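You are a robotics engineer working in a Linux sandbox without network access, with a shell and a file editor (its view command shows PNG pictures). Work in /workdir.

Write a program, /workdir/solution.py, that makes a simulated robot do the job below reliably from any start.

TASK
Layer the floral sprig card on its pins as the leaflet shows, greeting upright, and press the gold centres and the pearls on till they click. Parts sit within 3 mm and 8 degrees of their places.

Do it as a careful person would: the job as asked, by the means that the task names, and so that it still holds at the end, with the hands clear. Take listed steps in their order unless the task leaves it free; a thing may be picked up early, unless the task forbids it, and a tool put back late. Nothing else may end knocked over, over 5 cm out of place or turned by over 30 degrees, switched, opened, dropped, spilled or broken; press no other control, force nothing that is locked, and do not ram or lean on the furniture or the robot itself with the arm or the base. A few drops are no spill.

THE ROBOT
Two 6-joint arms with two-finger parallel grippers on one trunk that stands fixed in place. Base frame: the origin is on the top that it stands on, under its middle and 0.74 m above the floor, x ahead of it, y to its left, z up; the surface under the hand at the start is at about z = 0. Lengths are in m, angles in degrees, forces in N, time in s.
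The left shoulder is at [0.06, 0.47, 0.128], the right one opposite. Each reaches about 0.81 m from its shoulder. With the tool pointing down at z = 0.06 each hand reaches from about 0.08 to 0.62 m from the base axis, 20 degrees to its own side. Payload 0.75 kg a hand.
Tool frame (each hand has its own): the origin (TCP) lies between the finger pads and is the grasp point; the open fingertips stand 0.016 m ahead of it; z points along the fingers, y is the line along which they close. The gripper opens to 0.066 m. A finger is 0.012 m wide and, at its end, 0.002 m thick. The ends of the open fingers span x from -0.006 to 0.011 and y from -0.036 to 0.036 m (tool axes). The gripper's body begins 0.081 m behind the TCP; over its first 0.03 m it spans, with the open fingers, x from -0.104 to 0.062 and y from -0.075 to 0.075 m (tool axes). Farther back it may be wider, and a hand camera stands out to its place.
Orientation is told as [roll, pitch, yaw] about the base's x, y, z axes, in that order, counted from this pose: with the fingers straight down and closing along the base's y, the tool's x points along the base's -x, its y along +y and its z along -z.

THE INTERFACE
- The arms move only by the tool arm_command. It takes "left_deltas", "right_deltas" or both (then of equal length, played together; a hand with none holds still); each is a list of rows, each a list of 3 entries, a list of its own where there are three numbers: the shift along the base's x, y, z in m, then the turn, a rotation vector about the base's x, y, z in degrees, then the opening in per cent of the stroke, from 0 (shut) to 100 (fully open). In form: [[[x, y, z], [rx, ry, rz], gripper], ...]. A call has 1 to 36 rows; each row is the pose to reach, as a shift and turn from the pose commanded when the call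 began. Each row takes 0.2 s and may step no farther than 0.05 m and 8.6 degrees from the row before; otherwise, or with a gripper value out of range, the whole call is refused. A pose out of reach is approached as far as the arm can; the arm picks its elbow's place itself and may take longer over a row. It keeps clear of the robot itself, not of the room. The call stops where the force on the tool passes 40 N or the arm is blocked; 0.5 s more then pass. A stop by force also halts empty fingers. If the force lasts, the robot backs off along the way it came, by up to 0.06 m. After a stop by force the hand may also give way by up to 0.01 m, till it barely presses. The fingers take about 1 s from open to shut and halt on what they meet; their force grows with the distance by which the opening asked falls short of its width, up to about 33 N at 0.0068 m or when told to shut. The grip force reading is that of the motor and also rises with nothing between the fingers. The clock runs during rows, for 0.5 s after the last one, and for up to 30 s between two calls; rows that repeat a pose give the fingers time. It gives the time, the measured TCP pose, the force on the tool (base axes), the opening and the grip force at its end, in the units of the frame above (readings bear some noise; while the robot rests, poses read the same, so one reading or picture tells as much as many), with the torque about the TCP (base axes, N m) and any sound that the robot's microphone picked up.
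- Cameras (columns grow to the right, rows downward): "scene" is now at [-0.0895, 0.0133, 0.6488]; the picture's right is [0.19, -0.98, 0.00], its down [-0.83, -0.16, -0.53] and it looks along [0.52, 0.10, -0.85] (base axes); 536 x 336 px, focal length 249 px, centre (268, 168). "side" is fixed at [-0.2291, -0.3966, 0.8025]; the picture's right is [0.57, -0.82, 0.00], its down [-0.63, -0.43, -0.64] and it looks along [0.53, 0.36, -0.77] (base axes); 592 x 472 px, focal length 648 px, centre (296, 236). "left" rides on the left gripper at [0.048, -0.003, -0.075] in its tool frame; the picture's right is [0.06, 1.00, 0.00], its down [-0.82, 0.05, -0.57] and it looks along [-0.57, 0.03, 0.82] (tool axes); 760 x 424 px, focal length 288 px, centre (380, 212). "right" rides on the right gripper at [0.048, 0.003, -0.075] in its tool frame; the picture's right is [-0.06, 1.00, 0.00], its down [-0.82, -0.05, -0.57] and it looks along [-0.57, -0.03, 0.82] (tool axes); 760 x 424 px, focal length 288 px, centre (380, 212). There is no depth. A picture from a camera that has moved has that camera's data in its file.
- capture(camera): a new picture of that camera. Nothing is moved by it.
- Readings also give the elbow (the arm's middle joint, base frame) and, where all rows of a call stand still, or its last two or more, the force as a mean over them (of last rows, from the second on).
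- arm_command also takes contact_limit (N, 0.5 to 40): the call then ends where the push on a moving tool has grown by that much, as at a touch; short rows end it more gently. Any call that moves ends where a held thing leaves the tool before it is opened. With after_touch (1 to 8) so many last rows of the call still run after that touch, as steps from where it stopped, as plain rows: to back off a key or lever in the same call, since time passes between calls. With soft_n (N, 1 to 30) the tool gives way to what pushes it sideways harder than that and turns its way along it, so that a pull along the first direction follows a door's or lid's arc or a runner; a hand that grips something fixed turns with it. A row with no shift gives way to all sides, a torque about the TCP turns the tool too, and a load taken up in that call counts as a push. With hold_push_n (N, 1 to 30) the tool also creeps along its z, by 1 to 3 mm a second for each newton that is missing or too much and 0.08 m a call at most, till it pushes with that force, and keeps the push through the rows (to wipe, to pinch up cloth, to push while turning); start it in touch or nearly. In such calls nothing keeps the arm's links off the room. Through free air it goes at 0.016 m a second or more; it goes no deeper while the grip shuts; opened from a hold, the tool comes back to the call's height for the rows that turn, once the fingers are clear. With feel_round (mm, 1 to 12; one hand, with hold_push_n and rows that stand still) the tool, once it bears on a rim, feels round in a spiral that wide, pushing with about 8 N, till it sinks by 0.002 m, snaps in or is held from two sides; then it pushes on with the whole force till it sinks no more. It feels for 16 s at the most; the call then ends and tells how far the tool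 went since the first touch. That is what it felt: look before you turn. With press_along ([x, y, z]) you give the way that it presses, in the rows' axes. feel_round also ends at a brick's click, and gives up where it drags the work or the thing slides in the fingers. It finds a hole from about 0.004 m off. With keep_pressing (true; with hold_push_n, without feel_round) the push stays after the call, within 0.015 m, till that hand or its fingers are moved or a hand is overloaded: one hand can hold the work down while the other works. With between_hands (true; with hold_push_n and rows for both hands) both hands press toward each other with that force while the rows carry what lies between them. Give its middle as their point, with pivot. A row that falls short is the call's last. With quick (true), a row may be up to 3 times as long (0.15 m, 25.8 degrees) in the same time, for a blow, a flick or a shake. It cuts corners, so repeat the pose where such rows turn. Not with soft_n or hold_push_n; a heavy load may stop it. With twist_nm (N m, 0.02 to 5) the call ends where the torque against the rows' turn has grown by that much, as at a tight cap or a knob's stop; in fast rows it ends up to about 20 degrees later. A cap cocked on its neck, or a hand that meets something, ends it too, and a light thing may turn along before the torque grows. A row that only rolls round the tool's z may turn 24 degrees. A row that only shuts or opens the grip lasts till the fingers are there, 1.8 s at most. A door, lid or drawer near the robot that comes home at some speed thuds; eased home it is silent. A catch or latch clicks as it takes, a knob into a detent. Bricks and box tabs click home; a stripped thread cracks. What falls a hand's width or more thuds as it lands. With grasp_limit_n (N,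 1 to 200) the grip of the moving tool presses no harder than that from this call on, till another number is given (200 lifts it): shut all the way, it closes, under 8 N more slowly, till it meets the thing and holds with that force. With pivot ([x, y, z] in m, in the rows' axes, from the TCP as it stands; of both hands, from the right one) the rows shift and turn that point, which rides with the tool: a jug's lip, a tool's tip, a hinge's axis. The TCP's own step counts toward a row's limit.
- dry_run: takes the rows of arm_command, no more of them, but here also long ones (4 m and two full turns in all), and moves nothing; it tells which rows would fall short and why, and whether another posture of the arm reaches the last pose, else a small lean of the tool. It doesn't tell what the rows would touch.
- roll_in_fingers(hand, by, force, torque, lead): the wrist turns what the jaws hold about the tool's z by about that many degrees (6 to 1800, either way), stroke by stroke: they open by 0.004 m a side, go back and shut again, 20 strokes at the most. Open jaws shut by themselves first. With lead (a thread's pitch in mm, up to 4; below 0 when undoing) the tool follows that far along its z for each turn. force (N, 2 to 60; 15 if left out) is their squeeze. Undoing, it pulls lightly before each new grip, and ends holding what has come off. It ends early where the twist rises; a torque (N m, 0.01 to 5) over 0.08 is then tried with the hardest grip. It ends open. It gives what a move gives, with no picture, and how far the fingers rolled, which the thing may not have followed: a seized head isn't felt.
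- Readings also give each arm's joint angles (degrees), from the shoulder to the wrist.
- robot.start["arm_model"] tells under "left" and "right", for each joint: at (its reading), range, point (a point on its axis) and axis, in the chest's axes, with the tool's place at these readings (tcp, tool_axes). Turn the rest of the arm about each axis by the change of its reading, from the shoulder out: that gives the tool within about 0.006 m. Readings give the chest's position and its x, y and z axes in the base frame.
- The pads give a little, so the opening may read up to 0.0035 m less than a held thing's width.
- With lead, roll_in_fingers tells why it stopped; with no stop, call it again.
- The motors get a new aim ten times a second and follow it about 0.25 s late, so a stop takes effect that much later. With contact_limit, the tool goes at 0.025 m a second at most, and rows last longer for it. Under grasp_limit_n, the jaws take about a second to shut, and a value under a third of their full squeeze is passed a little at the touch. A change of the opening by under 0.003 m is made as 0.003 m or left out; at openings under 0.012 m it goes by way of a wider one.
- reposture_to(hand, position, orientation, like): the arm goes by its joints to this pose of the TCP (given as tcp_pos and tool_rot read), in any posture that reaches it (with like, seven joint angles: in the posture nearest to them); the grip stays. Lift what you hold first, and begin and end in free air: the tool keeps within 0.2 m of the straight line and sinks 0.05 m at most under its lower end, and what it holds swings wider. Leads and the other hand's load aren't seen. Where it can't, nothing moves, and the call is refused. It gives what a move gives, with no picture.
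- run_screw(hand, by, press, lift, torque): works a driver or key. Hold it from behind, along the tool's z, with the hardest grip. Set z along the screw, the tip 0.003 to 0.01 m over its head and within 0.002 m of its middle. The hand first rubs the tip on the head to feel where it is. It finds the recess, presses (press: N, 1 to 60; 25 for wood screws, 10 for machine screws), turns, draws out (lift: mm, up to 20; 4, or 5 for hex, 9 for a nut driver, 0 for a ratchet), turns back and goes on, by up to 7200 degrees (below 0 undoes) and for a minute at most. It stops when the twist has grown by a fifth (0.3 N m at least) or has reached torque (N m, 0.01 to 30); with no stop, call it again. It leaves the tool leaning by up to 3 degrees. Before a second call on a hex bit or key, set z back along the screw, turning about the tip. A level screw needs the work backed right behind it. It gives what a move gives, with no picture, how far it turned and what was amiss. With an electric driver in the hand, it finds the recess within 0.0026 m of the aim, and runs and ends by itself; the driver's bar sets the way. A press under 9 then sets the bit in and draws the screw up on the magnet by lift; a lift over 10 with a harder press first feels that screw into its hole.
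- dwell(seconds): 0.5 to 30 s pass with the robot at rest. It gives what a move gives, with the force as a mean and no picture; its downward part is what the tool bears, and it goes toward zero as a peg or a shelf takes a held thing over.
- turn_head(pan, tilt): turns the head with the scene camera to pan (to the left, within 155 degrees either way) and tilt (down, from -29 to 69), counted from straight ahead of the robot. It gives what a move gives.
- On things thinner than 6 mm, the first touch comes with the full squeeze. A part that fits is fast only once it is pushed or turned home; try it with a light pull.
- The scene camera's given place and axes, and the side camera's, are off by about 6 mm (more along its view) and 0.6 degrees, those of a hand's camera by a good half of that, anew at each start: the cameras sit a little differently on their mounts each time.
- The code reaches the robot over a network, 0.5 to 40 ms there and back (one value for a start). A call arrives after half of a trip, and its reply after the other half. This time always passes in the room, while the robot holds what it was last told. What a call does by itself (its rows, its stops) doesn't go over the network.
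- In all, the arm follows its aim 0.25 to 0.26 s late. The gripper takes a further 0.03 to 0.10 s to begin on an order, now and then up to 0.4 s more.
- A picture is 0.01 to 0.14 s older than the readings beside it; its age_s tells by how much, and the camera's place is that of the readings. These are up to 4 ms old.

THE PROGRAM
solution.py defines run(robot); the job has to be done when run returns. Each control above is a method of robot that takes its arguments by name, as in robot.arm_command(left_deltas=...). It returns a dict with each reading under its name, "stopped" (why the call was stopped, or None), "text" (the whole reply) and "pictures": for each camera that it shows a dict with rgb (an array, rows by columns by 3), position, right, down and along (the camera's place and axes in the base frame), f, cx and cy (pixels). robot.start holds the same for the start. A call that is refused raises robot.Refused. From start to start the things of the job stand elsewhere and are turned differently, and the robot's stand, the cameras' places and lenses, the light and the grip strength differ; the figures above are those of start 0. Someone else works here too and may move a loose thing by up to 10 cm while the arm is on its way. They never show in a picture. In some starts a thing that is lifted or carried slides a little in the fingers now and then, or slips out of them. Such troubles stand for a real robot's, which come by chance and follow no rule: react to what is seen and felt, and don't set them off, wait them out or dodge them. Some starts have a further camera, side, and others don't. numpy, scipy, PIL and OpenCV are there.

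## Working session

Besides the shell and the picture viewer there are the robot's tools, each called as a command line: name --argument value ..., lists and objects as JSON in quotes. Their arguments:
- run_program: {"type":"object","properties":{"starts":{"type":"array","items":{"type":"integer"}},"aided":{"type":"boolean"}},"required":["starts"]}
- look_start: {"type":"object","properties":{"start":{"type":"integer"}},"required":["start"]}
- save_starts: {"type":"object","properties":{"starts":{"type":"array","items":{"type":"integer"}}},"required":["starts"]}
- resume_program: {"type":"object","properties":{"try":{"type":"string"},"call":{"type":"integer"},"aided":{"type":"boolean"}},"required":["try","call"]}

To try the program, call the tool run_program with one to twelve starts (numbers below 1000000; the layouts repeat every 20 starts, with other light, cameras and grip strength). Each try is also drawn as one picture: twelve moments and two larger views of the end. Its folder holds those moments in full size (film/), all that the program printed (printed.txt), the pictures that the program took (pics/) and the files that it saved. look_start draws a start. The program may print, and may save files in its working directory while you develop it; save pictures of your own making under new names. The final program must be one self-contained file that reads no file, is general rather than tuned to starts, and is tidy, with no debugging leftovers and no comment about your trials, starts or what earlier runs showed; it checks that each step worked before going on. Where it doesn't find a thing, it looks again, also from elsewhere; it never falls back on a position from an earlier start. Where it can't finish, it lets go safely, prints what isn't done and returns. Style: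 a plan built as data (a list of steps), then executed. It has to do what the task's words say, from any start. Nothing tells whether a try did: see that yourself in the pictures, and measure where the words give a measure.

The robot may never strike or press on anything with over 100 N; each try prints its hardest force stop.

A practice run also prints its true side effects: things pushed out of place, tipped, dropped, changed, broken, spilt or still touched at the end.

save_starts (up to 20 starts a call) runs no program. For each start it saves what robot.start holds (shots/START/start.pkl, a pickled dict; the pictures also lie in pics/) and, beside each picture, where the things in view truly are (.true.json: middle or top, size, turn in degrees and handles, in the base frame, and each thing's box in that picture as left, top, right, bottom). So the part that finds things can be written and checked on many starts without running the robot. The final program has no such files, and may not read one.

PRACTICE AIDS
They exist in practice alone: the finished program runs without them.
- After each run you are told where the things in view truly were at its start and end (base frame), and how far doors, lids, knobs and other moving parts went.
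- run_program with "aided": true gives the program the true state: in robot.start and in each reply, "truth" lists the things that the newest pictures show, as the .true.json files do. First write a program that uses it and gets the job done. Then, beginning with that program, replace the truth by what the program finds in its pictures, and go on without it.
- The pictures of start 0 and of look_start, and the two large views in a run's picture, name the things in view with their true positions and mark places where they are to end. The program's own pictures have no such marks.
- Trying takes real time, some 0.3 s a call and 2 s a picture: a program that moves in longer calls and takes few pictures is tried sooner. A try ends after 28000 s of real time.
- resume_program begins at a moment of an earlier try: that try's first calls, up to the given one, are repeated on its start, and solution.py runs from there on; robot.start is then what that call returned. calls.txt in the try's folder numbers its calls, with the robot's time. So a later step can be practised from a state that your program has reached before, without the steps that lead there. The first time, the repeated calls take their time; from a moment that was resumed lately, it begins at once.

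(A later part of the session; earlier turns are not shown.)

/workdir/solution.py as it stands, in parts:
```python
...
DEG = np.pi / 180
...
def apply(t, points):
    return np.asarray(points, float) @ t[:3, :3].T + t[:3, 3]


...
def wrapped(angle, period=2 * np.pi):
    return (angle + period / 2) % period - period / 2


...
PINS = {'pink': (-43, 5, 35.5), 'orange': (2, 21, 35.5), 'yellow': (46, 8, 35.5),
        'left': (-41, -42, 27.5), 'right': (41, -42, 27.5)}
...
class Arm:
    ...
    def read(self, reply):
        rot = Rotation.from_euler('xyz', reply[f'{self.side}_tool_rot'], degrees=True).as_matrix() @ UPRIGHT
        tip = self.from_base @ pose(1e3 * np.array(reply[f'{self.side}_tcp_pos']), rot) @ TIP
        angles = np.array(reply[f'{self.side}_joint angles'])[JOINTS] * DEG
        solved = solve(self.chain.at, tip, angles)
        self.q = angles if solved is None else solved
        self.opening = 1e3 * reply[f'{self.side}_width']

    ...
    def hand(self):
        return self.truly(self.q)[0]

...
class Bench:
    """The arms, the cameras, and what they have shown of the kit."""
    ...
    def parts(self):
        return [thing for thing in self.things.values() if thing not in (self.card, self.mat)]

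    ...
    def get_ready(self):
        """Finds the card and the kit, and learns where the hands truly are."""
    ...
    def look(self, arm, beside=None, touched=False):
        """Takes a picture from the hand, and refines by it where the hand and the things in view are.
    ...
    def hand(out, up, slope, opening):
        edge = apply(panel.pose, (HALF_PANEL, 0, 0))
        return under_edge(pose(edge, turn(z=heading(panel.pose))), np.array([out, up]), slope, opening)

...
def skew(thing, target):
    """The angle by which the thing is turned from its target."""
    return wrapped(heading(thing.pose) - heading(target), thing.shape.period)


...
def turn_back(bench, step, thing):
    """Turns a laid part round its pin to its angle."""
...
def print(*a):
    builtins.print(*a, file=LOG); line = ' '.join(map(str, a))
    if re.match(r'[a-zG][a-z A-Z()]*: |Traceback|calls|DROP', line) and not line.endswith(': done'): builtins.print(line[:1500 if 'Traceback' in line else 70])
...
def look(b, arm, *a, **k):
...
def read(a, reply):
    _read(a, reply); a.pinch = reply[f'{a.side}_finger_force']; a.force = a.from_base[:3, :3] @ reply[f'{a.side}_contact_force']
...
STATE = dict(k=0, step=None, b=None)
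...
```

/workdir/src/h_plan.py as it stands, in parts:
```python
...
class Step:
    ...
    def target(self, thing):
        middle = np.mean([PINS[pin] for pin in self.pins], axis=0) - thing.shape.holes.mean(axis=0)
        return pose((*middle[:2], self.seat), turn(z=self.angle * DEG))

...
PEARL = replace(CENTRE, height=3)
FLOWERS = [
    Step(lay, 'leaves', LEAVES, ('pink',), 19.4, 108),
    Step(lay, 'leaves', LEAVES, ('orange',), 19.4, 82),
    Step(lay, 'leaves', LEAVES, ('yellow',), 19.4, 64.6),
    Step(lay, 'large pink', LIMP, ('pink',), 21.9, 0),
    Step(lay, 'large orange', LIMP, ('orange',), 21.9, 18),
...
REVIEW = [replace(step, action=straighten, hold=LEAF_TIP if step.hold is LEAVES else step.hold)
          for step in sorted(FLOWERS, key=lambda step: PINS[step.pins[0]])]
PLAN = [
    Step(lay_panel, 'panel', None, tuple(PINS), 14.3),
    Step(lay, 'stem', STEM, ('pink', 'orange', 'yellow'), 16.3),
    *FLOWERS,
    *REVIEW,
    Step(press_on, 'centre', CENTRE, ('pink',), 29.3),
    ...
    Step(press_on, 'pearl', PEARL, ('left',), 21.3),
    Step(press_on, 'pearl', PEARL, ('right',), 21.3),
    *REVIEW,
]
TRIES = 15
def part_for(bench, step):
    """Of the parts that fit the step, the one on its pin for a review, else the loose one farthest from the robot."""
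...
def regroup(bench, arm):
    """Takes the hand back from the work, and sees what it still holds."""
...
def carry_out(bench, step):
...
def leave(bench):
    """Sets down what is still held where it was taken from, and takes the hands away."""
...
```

```bash
cd /workdir; cat src/b_shapes.py
```

```text
# ---------------------------------------------------------------- the kit's shapes

MAT_TOP = 9.0
CARD_TOP = 14.0
PANEL_TOP = 16.3
HOLE = 2.47     # radius
PINS = {'pink': (-43, 5, 35.5), 'orange': (2, 21, 35.5), 'yellow': (46, 8, 35.5),
        'left': (-41, -42, 27.5), 'right': (41, -42, 27.5)}


class Flat:
    """A cut-out, given by its upper rim (anticlockwise), the height of its edge, and its holes."""
    halo = 0    # pixels by which its whole outline may seem swollen or shrunk

    def __init__(self, rim, edge, symmetry, holes=((0, 0),), thickness=3.7, spacing=1.5, printed=0):
        self.printed = printed      # radius within which print hides its own colour
        self.edge, self.period, self.top = edge, 2 * np.pi / symmetry, rim[:, 2].max()
        self.holes, self.thickness = at_height(np.reshape(holes, (-1, 2)), 0), thickness
        self.points, self.ways = along_edges(rim, spacing)
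        self.radius = np.linalg.norm(self.points[:, :2], axis=1).max()
        self.bore = np.zeros((2, 0, 3))

    def rests(self, leaning):
        """The ways in which it may lie on a level top, or lean on something, as poses."""
        if not leaning:
            return [pose(rot=turn(z=yaw)) for yaw in np.arange(0, self.period, 2 / self.radius)]
        ways = product(circle(1, np.arange(8) * np.pi / 4), (25 * DEG, 50 * DEG), np.arange(0, self.period, 4 / self.radius))
        return [pose((0, 0, 0.5 * self.radius * np.sin(lean)), turn(*lean * axis) @ turn(z=yaw)) for axis, lean, yaw in ways]

    def gripped(self, axis, scale):
        """The shape squeezed along an axis, with its holes open to view."""
        shape, squeeze = copy(self), np.eye(3) + (scale - 1) * np.outer(axis, axis)
        shape.points, shape.ways = self.points @ squeeze, unit(self.ways @ squeeze)
        ring = at_height(circle(HOLE, -np.arange(24) * np.pi / 12), 0)
        shape.bore = np.array([(self.holes[:, None] + ring @ squeeze).reshape(-1, 3),
                               np.tile(unit(np.cross(ring, [0, 0, 1]) @ squeeze), (len(self.holes), 1))])
        return shape

    def span(self, middle, yaw):
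        """The middle and the width of what the fingers close on, set about that middle with that yaw."""
        across = (self.points - middle) @ turn(z=yaw)
        low, high = np.percentile(across[abs(across[:, 0]) < 6.5, 1], (0, 100))
        return middle + turn(z=yaw)[:, 1] * (low + high) / 2, high - low

    def cover(self, eye):
        facing = np.sum((eye - self.points) * np.cross(self.ways, [0, 0, 1]), axis=1) > 0
        return self.points - facing[:, None] * [0, 0, self.edge]

    def outline(self, eye):
        """Points of the outline as seen from the eye, and its direction there."""
        points, ways = self.bore
        slant = np.sum((eye - points) * np.cross(ways, [0, 0, 1]), axis=1) / eye[2]
        sight = self.thickness * np.linalg.norm((eye - points)[:, :2], axis=1) / eye[2]
        clear = 2 * HOLE * abs(slant) * self.thickness > sight ** 2
        points = points + (slant < 0)[:, None] * [0, 0, self.thickness]
        return np.vstack([self.cover(eye), points[clear]]), np.vstack([self.ways, ways[clear]])


class Round:
    """A convex turned body, given by (radius, height) pairs."""
    period, printed, halo, holes = 0.1, 0, 1.2, np.zeros((1, 3))

    def __init__(self, profile):
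        angles = np.arange(48) * np.pi / 24
        self.points = np.vstack([at_height(circle(r, angles), z) for r, z in profile])
        self.radius, _, self.top = self.points.max(axis=0)

    def rests(self, leaning):
        toppled = pose((-self.top / 2, 0, self.radius), turn(y=np.pi / (4 if leaning else 2)))
        return [np.eye(4), *(pose(rot=turn(z=yaw * 20 * DEG)) @ toppled for yaw in range(18))]

    def gripped(self, axis, scale):
        return self

    def span(self, middle, yaw):
        return middle, 2 * self.radius

    def cover(self, eye):
        sight = unit(-eye)
        across = unit(np.cross(sight, [0.01, 1, 0]))
        rays = self.points - eye
        flat = rays @ np.c_[across, np.cross(across, sight)] / (rays @ sight)[:, None]
        return self.points[cv2.convexHull(np.float32(flat * 1e3), returnPoints=False)[:, 0]]

    def outline(self, eye):
        return along_edges(self.cover(eye), 0.8)


def rectangle(half_x, half_y, z, edge, spacing=3.5):
    corners = np.array([[-1, -1], [1, -1], [1, 1], [-1, 1]]) * [half_x, half_y]
    return Flat(at_height(corners, z), edge, 2, [p[:2] for p in PINS.values()], edge, spacing)


def stem_shape(half_width=2.68, ring=7.14):
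    """The stem, about its middle hole."""
    spine = np.array([(-72.8, -23.9), (-59.8, -8), *(PINS[c][:2] for c in ('pink', 'orange', 'yellow')), (71.8, 15.8)])
    spine -= PINS['orange'][:2]
    rim = []
    for line in (spine, spine[::-1]):
        ways = np.unwrap(np.arctan2(*np.diff(line, axis=0).T[::-1]))
        for joint, before, after in zip(line[1:-1], ways, ways[1:]):
            if abs(joint[0]) < 50:
                neck = np.arcsin(half_width / ring)
                rim.append(joint + circle(ring, np.linspace(before - np.pi + neck, after - neck, 13)))
            else:
                rim.append(joint + circle(half_width, [(before + after - np.pi) / 2]))
        rim.append(line[-1] + circle(half_width, ways[-1] + np.linspace(-np.pi / 2, np.pi / 2, 5)))
    return Flat(at_height(np.vstack(rim), 3.1), 3.0, 1, spine[2:5], 3.1)


def leaf_shape():
    quarter = np.array([(32.9, 0), (30.4, 2.95), (27.3, 5.53), (24.3, 7.45), (21.3, 8.84), (18.2, 9.55), (15.2, 9.45),
                        (12.1, 8.58), (9.1, 7.22), (7.1, 5.4), (4.96, 5), (3.5, 6.1), (1.8, 6.8), (0, 7.05)])
    half = np.vstack([quarter, quarter[-2:0:-1] * [-1, 1]])
    return Flat(at_height(np.vstack([half, -half]), 2.5), 2.5, 2, thickness=2.5)


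def blossom_shape(radius, height, cup):
    angles = np.array([-33, -29, -24, -18, -12, -6, 0, 6, 12, 18, 24, 29, 33]) * DEG
    radii = radius * np.interp(abs(angles) / DEG, [0, 6, 12, 18, 24, 29, 33], [1, .985, .97, .923, .873, .795, .713])
    petal = at_height(circle(radii[:, None], angles), height - cup * (radius - radii * np.cos(angles)))
    return Flat(np.vstack([petal @ turn(z=k * 72 * DEG).T for k in range(5)]), 0, 5)


def banner_shape(length=55.85, width=9.03, notch=4.7):
    half = np.array([(length, -width), (length - notch, 0), (length, width)])
    return Flat(at_height(np.vstack([half, -half]), 5.0), 5.0, 2, [(-41, 0), (41, 0)], 5.0, printed=29)


def cap_shape(radius, height, dome):
    arc = np.linspace(0, np.pi / 2, 8)
    return Round([(radius, 0), *np.c_[radius * np.cos(arc), height - dome * (1 - np.sin(arc))]])


class Ink:
    """The edges of a print, each with the ink on its left."""
    top = halo = 0

    def __init__(self, points, ways):
        self.points, self.ways = points, ways

    def outline(self, eye):
        return self.points, self.ways

    def cover(self, eye):
        return self.points


class Fingers:
    """The edges of both fingers that the hand's own camera sees."""
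    SIDE = np.array([(10.1, 15.9, -28), (4.85, 2.14, 0), (4.85, 0, 0), (-4.85, 0, 0), (-16.1, 3.2, -30)])
    top = halo = 0

    def __init__(self, opening):
        self.sides = [(self.SIDE + [0, opening / 2, 0]) * [1, sign, 1] for sign in (1, -1)]

    def outline(self, eye):
        lines = [along_edges(side[k:k + 2][::sign], 1.0, closed=False)
                 for side, sign in zip(self.sides, (1, -1)) for k in (0, 2, 3)]
        return np.vstack([p[1:-1] for p, _ in lines]), np.vstack([w[1:-1] for _, w in lines])

    def cover(self, eye):
        return self.sides[0]


@dataclass(eq=False)
class Thing:
    name: str
    colour: str
    shape: object
    rest: float                 # height of its underside where it is laid out
    pose: np.ndarray = None     # None while its place is unknown
    doubt: np.ndarray = None    # covariance of the pose
    stand: np.ndarray = None    # points on top of the stand that it was laid out on
    trail: tuple = ()           # where it has been, the latest place first
    slack: tuple = (0, 0)       # how far its height (mm) and its lean (degrees) may be off
    placed: bool = False
    fast: bool = False          # whether it has clicked home

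    @property
    def summit(self):
        return self.pose[2, 3] + self.shape.top

    @property
    def toppled(self):
        return self.pose[2, 2] < 0.5

    @property
    def middle(self):
        return apply(self.pose, (0, 0, self.shape.top / 2))

    @property
    def on_stand(self):
        return self.rest > MAT_TOP and not self.placed and self.pose is not None and abs(self.pose[2, 3] - self.rest) < 0.1

    def note_stand(self):
        if self.on_stand:
            post = apply(self.pose, at_height(circle(7, np.arange(12) * np.pi / 6), 0))
            self.stand = post if len(self.shape.holes) == 1 else self.footprint()

    def note_place(self, place):
        self.trail = (place[:2], *(old for old in self.trail if np.hypot(*(place[:2] - old)) > 25))[:2]

    def lose(self, place):
        """Notes that it is no longer known where it lies, but that it may be near that place."""
        self.pose, self.placed = None, False
        self.note_place(place)

    def footprint(self):
        """Points all over the area under it."""
        return apply(self.pose, np.vstack([self.shape.points[::3] * [share, share, 0] for share in (0.25, 0.5, 0.75, 1)]))


def kit():
    leaves, centre, pearl = leaf_shape(), cap_shape(6.25, 14, 4.9), cap_shape(5.9, 11.7, 4.8)
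    things = [
        Thing('card', 'pink', rectangle(85.35, 60.4, 0.3, 0), CARD_TOP),
        Thing('mat', 'grey', rectangle(339.4, 139.5, MAT_TOP, MAT_TOP, 6), 0),
        Thing('panel', 'white', rectangle(82.29, 57.26, 2, 2), 23),
        Thing('banner', 'navy', banner_shape(), 23),
        Thing('large pink', 'pink', blossom_shape(23.3, 9.8, 0.25), 21),
        Thing('large orange', 'orange', blossom_shape(20.2, 9.8, 0.33), 21),
        Thing('large yellow', 'yellow', blossom_shape(17.74, 9.7, 0.40), 21),
        Thing('small pink', 'pink', blossom_shape(16.77, 8.9, 0.37), 21),
        Thing('small orange', 'orange', blossom_shape(14.55, 8.8, 0.54), 21),
        Thing('small yellow', 'yellow', blossom_shape(12.75, 8.8, 0.68), 21),
        *(Thing(f'leaves {k}', 'green', leaves, 21) for k in (1, 2, 3)),
        Thing('stem', 'green', stem_shape(), 21),
        *(Thing(f'centre {k}', 'gold', centre, MAT_TOP) for k in (1, 2, 3)),
        *(Thing(f'pearl {k}', 'pearl', pearl, MAT_TOP) for k in (1, 2)),
    ]
    return {thing.name: thing for thing in things}
```

```bash
cd /workdir; cat src/c_vision.py
```

```text
# ---------------------------------------------------------------- pictures

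# Lowest and highest hue in degrees, and least and full strength, of the log colours.
HUES = {'pink': (-8, 40, 0.12, 0.7), 'orange': (-60, -35, 0.12, 0.95), 'yellow': (-95, -66, 0.12, 1.15),
        'gold': (-95, -52, 0.42, 1.15), 'green': (-155, -108, 0.12, 0.6)}


def log_colour(rgb):
    """Log red over green, log blue over green and log brightness."""
    logs = np.log(np.float32(rgb) + 6)
    return np.stack([logs[..., 0] - logs[..., 1], logs[..., 2] - logs[..., 1], logs.mean(-1)], -1)


def grey_of(rgb):
    """The colour that the grey things have in this picture: beside the wood, it is the bluest of the common ones."""
    colours = log_colour(cv2.GaussianBlur(rgb, (0, 0), 1))[::6, ::6].reshape(-1, 3)
    colours = colours[colours[:, 2] > np.percentile(colours[:, 2], 90) - 0.8]
    crowds = cKDTree(colours[:, :2]).query_ball_point(colours[:, :2], 0.03, return_length=True)
    grey = max(colours[crowds > 0.2 * crowds.max()], key=lambda colour: colour[1] - colour[0])
    for _ in range(3):
        grey = np.median(colours[np.hypot(*(colours - grey).T[:2]) < 0.04], axis=0)
    return np.float32(grey)


def hue_match(colour, seen, slack=0):
    low, high = HUES[colour][:2]
    hue = np.arctan2(seen[..., 1], seen[..., 0]) / DEG
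    return ramp(hue + slack, low - 5, low + 5) * ramp(hue - slack, high + 5, high - 5)


def rim_match(colour, inside, outside):
    """How much two colours look like the two sides of the rim of a thing of that colour (0 to 1)."""
    strength, lighter = np.hypot(inside[..., 0], inside[..., 1]), inside[..., 2] - outside[..., 2]
    beside = np.hypot(outside[..., 0], outside[..., 1])
    if colour == 'ink':
        return ramp((inside - outside) @ [1, -1, 0], 0.05, 0.12) * ramp(beside, 0.25, 0.15)
    if colour == 'dark':
        return ramp(lighter, -0.25, -0.55)
    if colour == 'navy':
        return ramp(lighter, -0.12, -0.3) * ramp(inside[..., 1] - inside[..., 0], 0, 0.08)
    if colour == 'white':
        return ramp(strength, 0.28, 0.18) * np.maximum(ramp(lighter, 0.06, 0.18), ramp(beside, 0.1, 0.3))
    if colour == 'pearl':
        jump = np.hypot((inside - outside) @ [1, -1, 0] / 0.08, lighter / 0.4)
        return ramp(strength, 0.4, 0.28) * ramp(inside @ [1, -1, 0], -0.02, 0.04) * ramp(jump, 0.45, 1)
    if colour == 'grey':
        return ramp(strength, 0.2, 0.1) * ramp(outside[..., 0] - outside[..., 1], 0.12, 0.25)
    contrast = 0.55 * ramp(np.linalg.norm(inside - outside, axis=-1), 0.05, 0.16)
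    if colour == 'gold':        # it mirrors what lies beside it, but for the blue
        on_yellow = ramp(outside[..., 1], -0.6, -0.8)
        ends = np.maximum((1 - on_yellow) * ramp((outside - inside)[..., 1], 0.08, 0.25), on_yellow * contrast)
        return ramp(inside[..., 1], -0.15, -0.4) * ramp(inside[..., 0], 0, 0.12) * ends
    kept = np.sum(inside[..., :2] * outside[..., :2], axis=-1) / (strength ** 2 + 1e-6)
    return hue_match(colour, inside, 8) * ramp(strength - HUES[colour][2], 0, 0.13) * np.maximum(ramp(kept, 0.8, 0.55), contrast)


def sample(image, px):
    return cv2.remap(image, np.float32(px[..., 0]), np.float32(px[..., 1]), cv2.INTER_LINEAR)


def fill(mask, px, value=1):
    cv2.fillPoly(mask, [np.int32(np.clip(px, -3e4, 3e4) * 16)], value, shift=4)


class View:
    """One picture, with the pose of its camera as far as it is known."""

    def __init__(self, picture, grey, camera):
        self.rgb = np.float32(picture['rgb'])
        self.colours = log_colour(cv2.GaussianBlur(self.rgb, (0, 0), 0.7)) - grey
        self.camera, self.matches = camera, defaultdict(Match)
        self.focal, self.centre = picture['f'], np.array([picture['cx'], picture['cy']]) - 0.5
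        self.free = np.pad(np.ones(np.subtract(self.rgb.shape[:2], 2), np.float32), 1)

    def balance(self, points):
        """Makes the colour that most of these points have the grey one. Returns the change."""
        px = self.project(points)[None]
        seen = sample(self.colours, px)[sample(self.free, px) > 0.5]
        change = np.median(seen, axis=0) if len(seen) > 40 else np.zeros(3, np.float32)
        self.colours -= change
        return change

    def project(self, points):
        local = apply(inverse(self.camera), points)
        return self.centre + self.focal * local[:, :2] / np.maximum(local[:, 2:], 5)

    def plan(self, where, xs, ys):
        """The colours on a grid in the level plane of that pose, and where they are in plain view."""
        grid = np.stack(np.meshgrid(xs, ys), -1)
        px = self.project(apply(where, at_height(grid.reshape(-1, 2), 0))).reshape(grid.shape)
        return sample(self.colours, px), sample(self.free, px)

    def on_level(self, px, z):
        """Where the rays through these pixels meet the height z."""
        rays = at_height((np.atleast_2d(px) - self.centre) / self.focal, 1) @ self.camera[:3, :3].T
        return self.camera[:3, 3] + rays * (z - self.camera[2, 3]) / np.minimum(rays[:, 2:], -0.02)

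    def eye(self, where):
        return apply(inverse(where), self.camera[:3, 3])

    def cover(self, shape, where):
        return self.project(apply(where, shape.cover(self.eye(where))))

    def share(self, thing):
        """How much of the thing's outline is in plain view."""
        return sample(self.free, self.cover(thing.shape, thing.pose)[None]).mean()

    def without(self, things):
        """This view with the things blanked out."""
        view = copy(self)
        view.free = self.free.copy()
        for thing in things:
            fill(view.free, self.cover(thing.shape, thing.pose), 0)
        return view

    def distance(self, thing):
        return np.linalg.norm((thing.pose - self.camera)[:3, 3])

    def hide_fingers(self, hand, opening):
        rows, columns = self.free.shape
        for side in Fingers(max(opening - 0.6, 0)).sides:
            knee, *tip, back = self.project(apply(hand, side))
            outward = np.sign(knee[0] - tip[0][0])
            knee = knee + 0.6 * (knee - tip[0])
            border = knee + [outward * columns, -40]
            far = back + 8 * (back - tip[-1])
            fill(self.free, np.array([border, knee, *tip, far, [border[0], 9 * rows]]), 0)

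    def find_edges(self, px, normals, colour, reach, free):
        """For each pixel, how far along its normal the colour ends, and whether it does."""
        steps = np.arange(-reach - 3, reach + 4)
        lines = px[:, None] + steps[None, :, None] * normals[:, None]
        seen, clear = sample(self.colours, lines), sample(free, lines)

        def shifted(values, k):
            return values[:, 3 + k:len(steps) - 3 + k]

        score = np.minimum(np.minimum(shifted(clear, -3), shifted(clear, 3)), shifted(clear, 0))
        for k in (2, 3):
            score = np.minimum(score, rim_match(colour, shifted(seen, -k), shifted(seen, k)))
        slope = np.linalg.norm(shifted(seen, 1) - shifted(seen, -1), axis=-1)
        score = score * (0.3 + 0.7 * slope / (np.max(slope * (score > 0.3), axis=1, keepdims=True) + 1e-6))
        best = np.argmax(score * (1 - 0.5 * abs(steps[3:-3]) / (reach + 1)), axis=1)
        found = score[np.arange(len(best)), best] > 0.25
        offsets = steps[3:-3][best].astype(float)
        for _ in range(2):
            profile = sample(self.rgb, px[:, None] + (offsets[:, None] + np.linspace(-3, 3, 13))[..., None] * normals[:, None])
            outside = profile[:, -2:].mean(1)
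            jump = profile[:, :2].mean(1) - outside
            key = jump - 0.6 * jump.mean(1, keepdims=True) * (colour in (*HUES, 'ink', 'pearl'))
            share = np.einsum('nkc,nc->nk', profile - outside[:, None], key) / (np.sum(jump * key, 1)[:, None] + 1e-6)
            offsets += np.clip(0.5 * np.clip(share[:, 1:-1], -0.3, 1.3).sum(1) - 2.75, -1.5, 1.5)
        return offsets, found & (np.linalg.norm(jump, axis=1) > 15)

    def outline(self, shape, where):
        """Points of a shape's outline, with their pixels and the outward normals there."""
        points, ways = shape.outline(self.eye(where))
        px = self.project(apply(where, points))
        return points, px, unit(self.project(apply(where, points + 0.1 * ways)) - px) @ [[0, 1], [-1, 0]]

    def rim_shares(self, thing, where, shifts):
        """For each shift of that pose, how much of the thing's outline would lie on rims of its colour."""
        points, _, normals = self.outline(thing.shape, where)
        some = np.linspace(0, len(points), 35, endpoint=False).astype(int)
        px = self.project((shifts[:, None] + apply(where, points[some])).reshape(-1, 3)).reshape(len(shifts), -1, 2)
        sides = (sample(self.colours, px + side * normals[some]) for side in (-2.5, 2.5))
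        return np.mean(rim_match(thing.colour, *sides) * sample(self.free, px), axis=1)

    def trace(self, thing, reach, free):
        """Points of the thing's outline that show, each with the pixel and normal of the edge found there."""
        points, px, normals = self.outline(thing.shape, thing.pose)
        depth = apply(inverse(self.camera) @ thing.pose, points)[:, 2]
        shown = (sample(free, px[None])[0] > 0.5) & (depth > 20)
        points, px, normals = points[shown], px[shown], normals[shown]
        if not shown.any():
            return points, px, px, 0
        offsets, found = self.find_edges(px, normals, thing.colour, reach, free)
        return points[found], (px + offsets[:, None] * normals)[found], normals[found], shown.sum()

    def misfit(self, where, points, px, normals):
        """Pixels from the outline to its edges, and their change with a shift of each point."""
        world = apply(where, points)
        local = apply(inverse(self.camera), world)
        slopes = np.c_[normals, -np.sum(normals * local[:, :2], 1) / local[:, 2]] * self.focal / local[:, 2:]
        return np.sum((px - self.project(world)) * normals, 1), slopes @ self.camera[:3, :3].T, world


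@dataclass
class Match:
    """How well a thing's outline lies on the edges of a picture."""
    shown: int = 0
    hits: int = 0

    def good(self, share=0.5, least=12):
        return self.hits >= max(least, share * self.shown)


def reaches_for(pixels):
    """How far to look for edges in each round of a fit."""
    return [reach for reach in (40, 28, 20, 14, 10, 7, 5, 3, 3) if reach <= max(pixels, 5)]


def align(view, things, camera_doubt, pivot, reaches):
    """Fits the camera and the things to the picture, each as far as its doubt allows.

    The camera's doubt is that of a twist about the pivot. Returns the twist
    that was made, the doubt that is left of it, and each thing's match.
    """
    mount = inverse(pose(pivot)) @ view.camera
    priors = [pose(pivot)] + [thing.pose for thing in things]
    weights = [np.linalg.inv(d + 1e-12 * np.eye(6)) for d in [camera_doubt] + [thing.doubt for thing in things]]
    twists = np.zeros((len(priors), 6))
    matches = {thing: Match() for thing in things}
    for reach in reaches:
        free, traces = view.free.copy(), {}
        for thing in sorted(things, key=lambda t: -t.summit):
            traces[thing] = view.trace(thing, reach, free)
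            fill(free, view.cover(thing.shape, thing.pose), 0)
        scale = max(0.45, (reach - 1.5) / 3.5)
        for _ in range(3):
            normal, pull = np.zeros((twists.size, twists.size)), np.zeros(twists.size)
            for k, weight in enumerate(weights):
                normal[6 * k:6 * k + 6, 6 * k:6 * k + 6] = weight
                pull[6 * k:6 * k + 6] = -weight @ twists[k]
            for k, thing in enumerate(things, 1):
                errors, slopes, world = view.misfit(thing.pose, *traces[thing][:3])
                halo = thing.shape.halo
                uneven = errors - np.clip(np.median(errors) if len(errors) else 0, -halo, halo)
                matches[thing] = Match(traces[thing][3], int(np.sum(abs(uneven) < 1.0)))
                rows = np.c_[-slopes, -np.cross(world - pivot - twists[0, :3], slopes),
                             slopes, np.cross(world - thing.pose[:3, 3], slopes)]
                trust = 0.4 / (scale ** 2 + uneven ** 2)
                weighted = trust[:, None] * (rows - trust @ rows * halo ** 2 / (1 + halo ** 2 * trust.sum()))
                index = np.r_[:6, 6 * k:6 * k + 6]
                normal[np.ix_(index, index)] += rows.T @ weighted
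                pull[index] += errors @ weighted
            doubts = np.linalg.inv(normal)
            twists += (doubts @ pull).reshape(-1, 6)
            view.camera = nudged(priors[0], twists[0]) @ mount
            for k, thing in enumerate(things, 1):
                thing.pose = nudged(priors[k], twists[k])
    for k, thing in enumerate(things, 1):
        thing.doubt = doubts[6 * k:6 * k + 6, 6 * k:6 * k + 6]
    return twists[0], doubts[:6, :6], matches


def fit(view, thing, pixels):
    """Fits one thing to a picture whose camera is known, from so many pixels away. Returns its match."""
    return align(view, [thing], spread(0, 0, 0, 0), np.zeros(3), reaches_for(pixels))[2][thing]


def fit_all(views, thing, pixels):
    """Fits one thing to several pictures. Returns the least share of its outline that one of them shows."""
    doubt = thing.doubt
    for reach in reaches_for(pixels):
        thing.doubt = doubt
        matches = [align(view, [thing], spread(0, 0, 0, 0), np.zeros(3), [reach])[2][thing] for view in views]
    wholes = [len(view.outline(thing.shape, thing.pose)[0]) for view in views]
    return min(match.hits / max(match.shown, 0.8 * whole) for match, whole in zip(matches, wholes))


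def likely_poses(views, thing, middle, others, leaning):
    """The poses near the middle, up to 21 mm above it, in which the thing best suits the pictures."""
    if thing.shape.radius > 40:
        spots = [spot(view, thing, middle, 60, middle[2] + rise + 8 * leaning, others)[1] for view in views for rise in (0, 12)]
        return [where for where in spots if where is not None]
    across = np.arange(-36, 37, 2 if leaning else 1.5)
    shifts, found = np.array(list(product(across, across, np.arange(0, 22, 3.5)))), []
    for twin in (other for other in others if other.shape is thing.shape):
        shifts = shifts[np.linalg.norm((middle + shifts - twin.pose[:3, 3])[:, :2], axis=1) > 9]
    for rest in thing.shape.rests(leaning):
        where = pose(middle) @ rest
        shares = sum(view.rim_shares(thing, where, shifts) for view in views)
        found.append((shares.max(), pose(shifts[shares.argmax()]) @ where))
    return [where for _, where in sorted(found, key=lambda pair: -pair[0])[:8]]


def evidence(colour, seen, free):
    """How much each point of a top view has that colour."""
    strength = np.hypot(seen[..., 0], seen[..., 1])
    if colour in HUES:
        return hue_match(colour, seen) * ramp(strength + 0.08, *HUES[colour][2:])
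    plain = (strength < 0.08) & (free > 0)
    level = np.median(seen[plain, 2]) if plain.any() else 0
    plain = np.float32(plain & (abs(seen[..., 2] - level) < 0.2))
    level += cv2.GaussianBlur(plain * (seen[..., 2] - level), (0, 0), 15) / (cv2.GaussianBlur(plain, (0, 0), 15) + 0.01)
    if colour == 'pearl':
        return ramp(seen @ [1, -1, 0], 0.01, 0.09) * ramp(strength, 0.21, 0.14) * ramp(seen[..., 2] - level, -0.5, -0.2)
    if colour == 'white':
        return ramp(seen[..., 2] - level, 0.02, 0.25) * ramp(strength, 0.28, 0.15)
    return ramp(seen[..., 2] - level, -0.15, -0.5) * ramp(seen[..., 1] - seen[..., 0], -0.05, 0.08)


def coloured(view, thing):
    """How much of the thing's area in the picture has its colour."""
    inside = np.zeros_like(view.free)
    fill(inside, view.cover(thing.shape, thing.pose))
    inside *= view.free
    return np.sum(evidence(thing.colour, view.colours, view.free) * inside) / (inside.sum() + 1)


def spot(view, thing, middle, radius, height, others=(), yaw=0, play=np.pi):
    """Seeks the thing lying level within the radius of that middle. Returns a score (0 to 1) and its pose."""
    size = thing.shape.radius
    cell = max(0.5, size / 40, np.max(radius) / 220)
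    level, pad = height + 0.7 * thing.shape.top, int((size + 12) / cell)
    half = np.int32(np.broadcast_to(radius, 2) / cell)
    grid = np.stack(np.meshgrid(*(np.arange(-h - pad, h + pad + 1) for h in half)), -1) * cell + middle[:2]
    px = view.project(at_height(grid.reshape(-1, 2), level)).reshape(grid.shape)
    taken = np.zeros_like(view.free)
    for other in others:
        fill(taken, view.cover(other.shape, other.pose))
    free, vacant = sample(view.free, px), 1 - sample(cv2.dilate(taken, np.ones((3, 3))), px)
    shows = np.float32(evidence(thing.colour, sample(view.colours, px), free * vacant) * free * vacant)
    unprinted = np.hypot(*np.mgrid[-pad:pad + 1, -pad:pad + 1]) * cell >= thing.shape.printed
    band = cv2.getStructuringElement(cv2.MORPH_ELLIPSE, (2 * int(max(4 / cell, 2)) + 1,) * 2)
    play, best = min(play, thing.shape.period / 2), (0, None)
    for turned in np.arange(-play, play, min(3 / size, 0.12)):
        where = pose([*middle[:2], height], turn(z=yaw + turned))
        inside = np.zeros((2 * pad + 1,) * 2, np.float32)
        fill(inside, (view.on_level(view.cover(thing.shape, where), level) - where[:3, 3])[:, :2] / cell + pad)
        own, around = inside * unprinted, cv2.dilate(inside, band) - inside
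        scores = cv2.matchTemplate(shows, own / own.sum() - 0.8 * around / around.sum(), cv2.TM_CCORR)
        _, score, _, place = cv2.minMaxLoc(scores)
        if score > best[0]:
            best = (score, nudged(where, np.r_[(place - half) * cell, 0, 0, 0, 0]))
    return best


def ink_skew(view, thing):
    """Above 0 where the print's tall letters point to the thing's top, below 0 where it is upside down."""
    heights = np.arange(-7, 7.1, 0.25)
    seen, free = view.plan(raised(thing.pose, thing.shape.top), np.arange(-28, 28, 0.4), heights)
    light = seen[:, free.min(axis=0) > 0.5, 2]
    if light.shape[1] < 20:
        return 0
    dark, bright = np.percentile(light, (25, 95))
    ink = ramp(light, (dark + bright) / 2, bright).sum(axis=1) + 1e-6
    heights -= np.average(heights, weights=ink)
    return np.average(heights ** 3, weights=ink) / np.average(heights ** 2, weights=ink) ** 1.5


def printed_ring(view):
    """The ring that is printed on the laid panel, as a thing to take bearings from."""
    view = view.without(Thing('pin', 'gold', cap_shape(3.5, top, 1), 0, pose((x, y, 1))) for x, y, top in PINS.values())
    level, corner = pose((0, 0, PANEL_TOP)), np.array([-70, -52])
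    warmth = cv2.GaussianBlur(view.plan(level, *(np.arange(c, -c, 0.5) for c in corner))[0] @ [1, -1, 0], (0, 0), 1.2)
    rims = cv2.findContours(np.uint8(warmth > np.percentile(warmth, 35) + 0.11), cv2.RETR_LIST, cv2.CHAIN_APPROX_NONE)[0]
    edges = [along_edges(at_height(corner + rim[::-4, 0] / 2, 0), 2.2) for rim in rims if len(rim) > 100]
    if not edges:
        return None
    ring = Thing('ring', 'ink', Ink(*map(np.vstack, zip(*edges))), PANEL_TOP, level, spread(0.15, 0.1, 0.1, 0.15), placed=True)
    _, px, normals, _ = view.trace(ring, 3, view.free)
    points, onward = (view.on_level(p, PANEL_TOP) - level[:3, 3] for p in (px, px + normals @ [[0, -1], [1, 0]]))
    return replace(ring, shape=Ink(points, unit(onward - points))) if len(points) > 40 else None
```

View /workdir/v/sy.png

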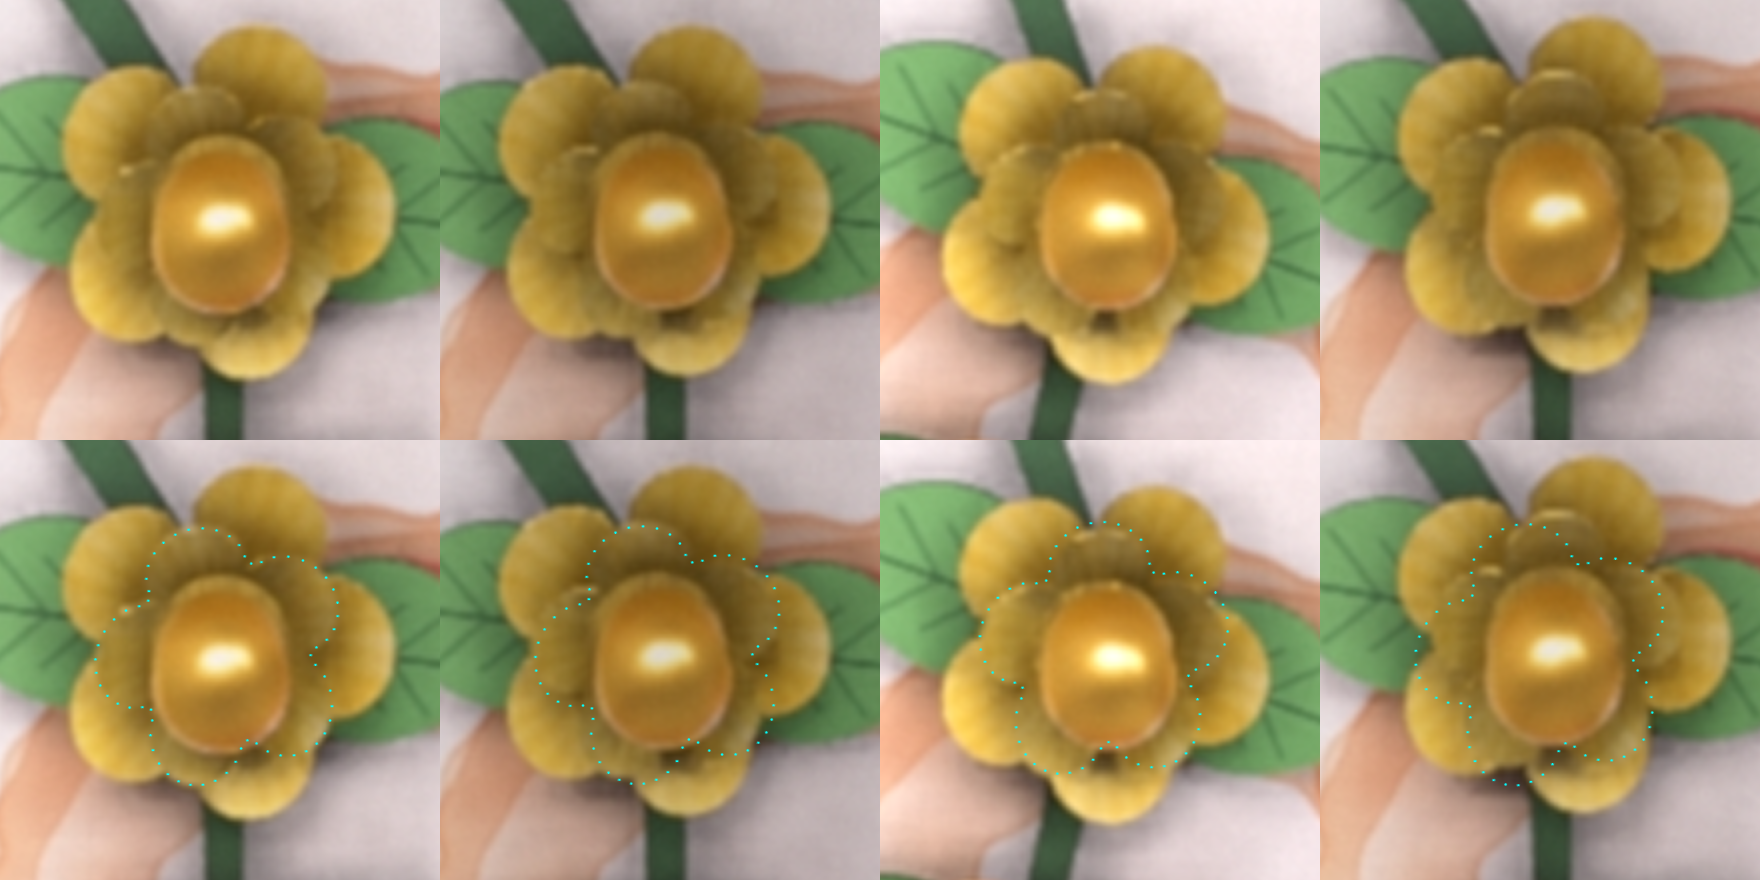

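```bash
cd /workdir; cat /tmp/ed.py; cp -r src /tmp/src_v14wip
python3 - <<'E'
exec(open('/tmp/ed.py').read())
p='/workdir/src/h_plan.py'; s=open(p).read()
s=s.replace("""    Step(press_on, 'pearl', PEARL, ('right',), 21.3),
    *REVIEW,
""","""    Step(press_on, 'pearl', PEARL, ('right',), 21.3),
""")
open(p,'w').write(s)
E
cat > dev/twist.py <<'E'
# staged knocks, for practising the review
import random
def true_skews(b):
    T = b.robot.truth or []; out = {}
    for s in FLOWERS:
        name = 'leaf' if s.part == 'leaves' else s.part
        c = [t for t in T if name in t['name']]
        if name == 'leaf':
            at = [t for t in c if np.hypot(*(apply(b.true_base, 1e3 * np.array(t['centre']))[:2] - PINS[s.pins[0]][:2])) < 15]
            c = at
        if c: out[s.part[:2] + s.pins[0][0]] = round(float(wrapped(c[0]['yaw'] + 90 - s.angle, 180 if name == 'leaf' else 72)), 1)
    return out
def key(s): return s.part[:2] + s.pins[0][0]
_askew = askew
def askew(b, s, t):
    out = _askew(b, s, t)
    print('REVIEW', key(s), out, 'est', round(skew(t, s.target(t)) / DEG, 1), 'true', true_skews(b).get(key(s)), 'call', b.robot.n, true_skews(b)); return out
def main(r):
    rng = random.Random(str(r.start['left_tcp_pos']) + SEED)
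    b = Bench(r)
    try:
        b.get_ready()
        for s in PLAN[:20]: carry_out(b, replace(s))
        for _ in range(ROUNDS):
            beliefs = {t: t.pose for t in b.parts()}
            for pin in ('pink', 'orange', 'yellow'):
                s = rng.choice([s for s in REVIEW if s.pins[0] == pin]); by = rng.choice([-1, 1]) * rng.uniform(8, 25)
                s = replace(s, angle=s.angle + by); STATE['step'] = s; t = part_for(b, s)
                try: turn_back(b, s, t); b.look(b.arms['right' if abs(b.arms['right'].hand[0, 3]) < 150 else 'left'])
                except Trouble as e:
                    print('staging: ', e)
                    for arm in b.arms.values():
                        with suppress(Trouble): regroup(b, arm)
                print('STAGED', key(s), round(by, 1), true_skews(b))
            for t, p in beliefs.items(): t.pose = p
            for s in REVIEW: carry_out(b, replace(s))
            builtins.print('after', true_skews(b))
    finally: leave(b)
SEED, ROUNDS = 'a', 1
E
dev/build.sh twist.py && python3 -c "
import solution as s
for i,x in enumerate(s.PLAN): print(i,x)"; rm -f log.txt
```

```text
def sub(f,a,b):
    f='/workdir/'+f; s=open(f).read(); assert s.count(a)==1,(f,a,s.count(a)); open(f,'w').write(s.replace(a,b))
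def between(f,a,b,new):
    f='/workdir/'+f; s=open(f).read(); assert s.count(a)==1,(f,a,s.count(a)); i=s.index(a); j=s.index(b,i) if b else len(s); open(f,'w').write(s[:i]+new+s[j:])
0 panel
1 stem
2 leaves (pink pin)
3 leaves (orange pin)
4 leaves (yellow pin)
5 large pink (pink pin)
6 large orange (orange pin)
7 large yellow (yellow pin)
8 small pink (pink pin)
9 small orange (orange pin)
10 small yellow (yellow pin)
11 review of leaves (pink pin)
12 review of large pink (pink pin)
13 review of small pink (pink pin)
14 review of leaves (orange pin)
15 review of large orange (orange pin)
16 review of small orange (orange pin)
17 review of leaves (yellow pin)
18 review of large yellow (yellow pin)
19 review of small yellow (yellow pin)
20 centre (pink pin)
21 centre (orange pin)
22 centre (yellow pin)
23 banner
24 pearl (left pin)
25 pearl (right pin)
```

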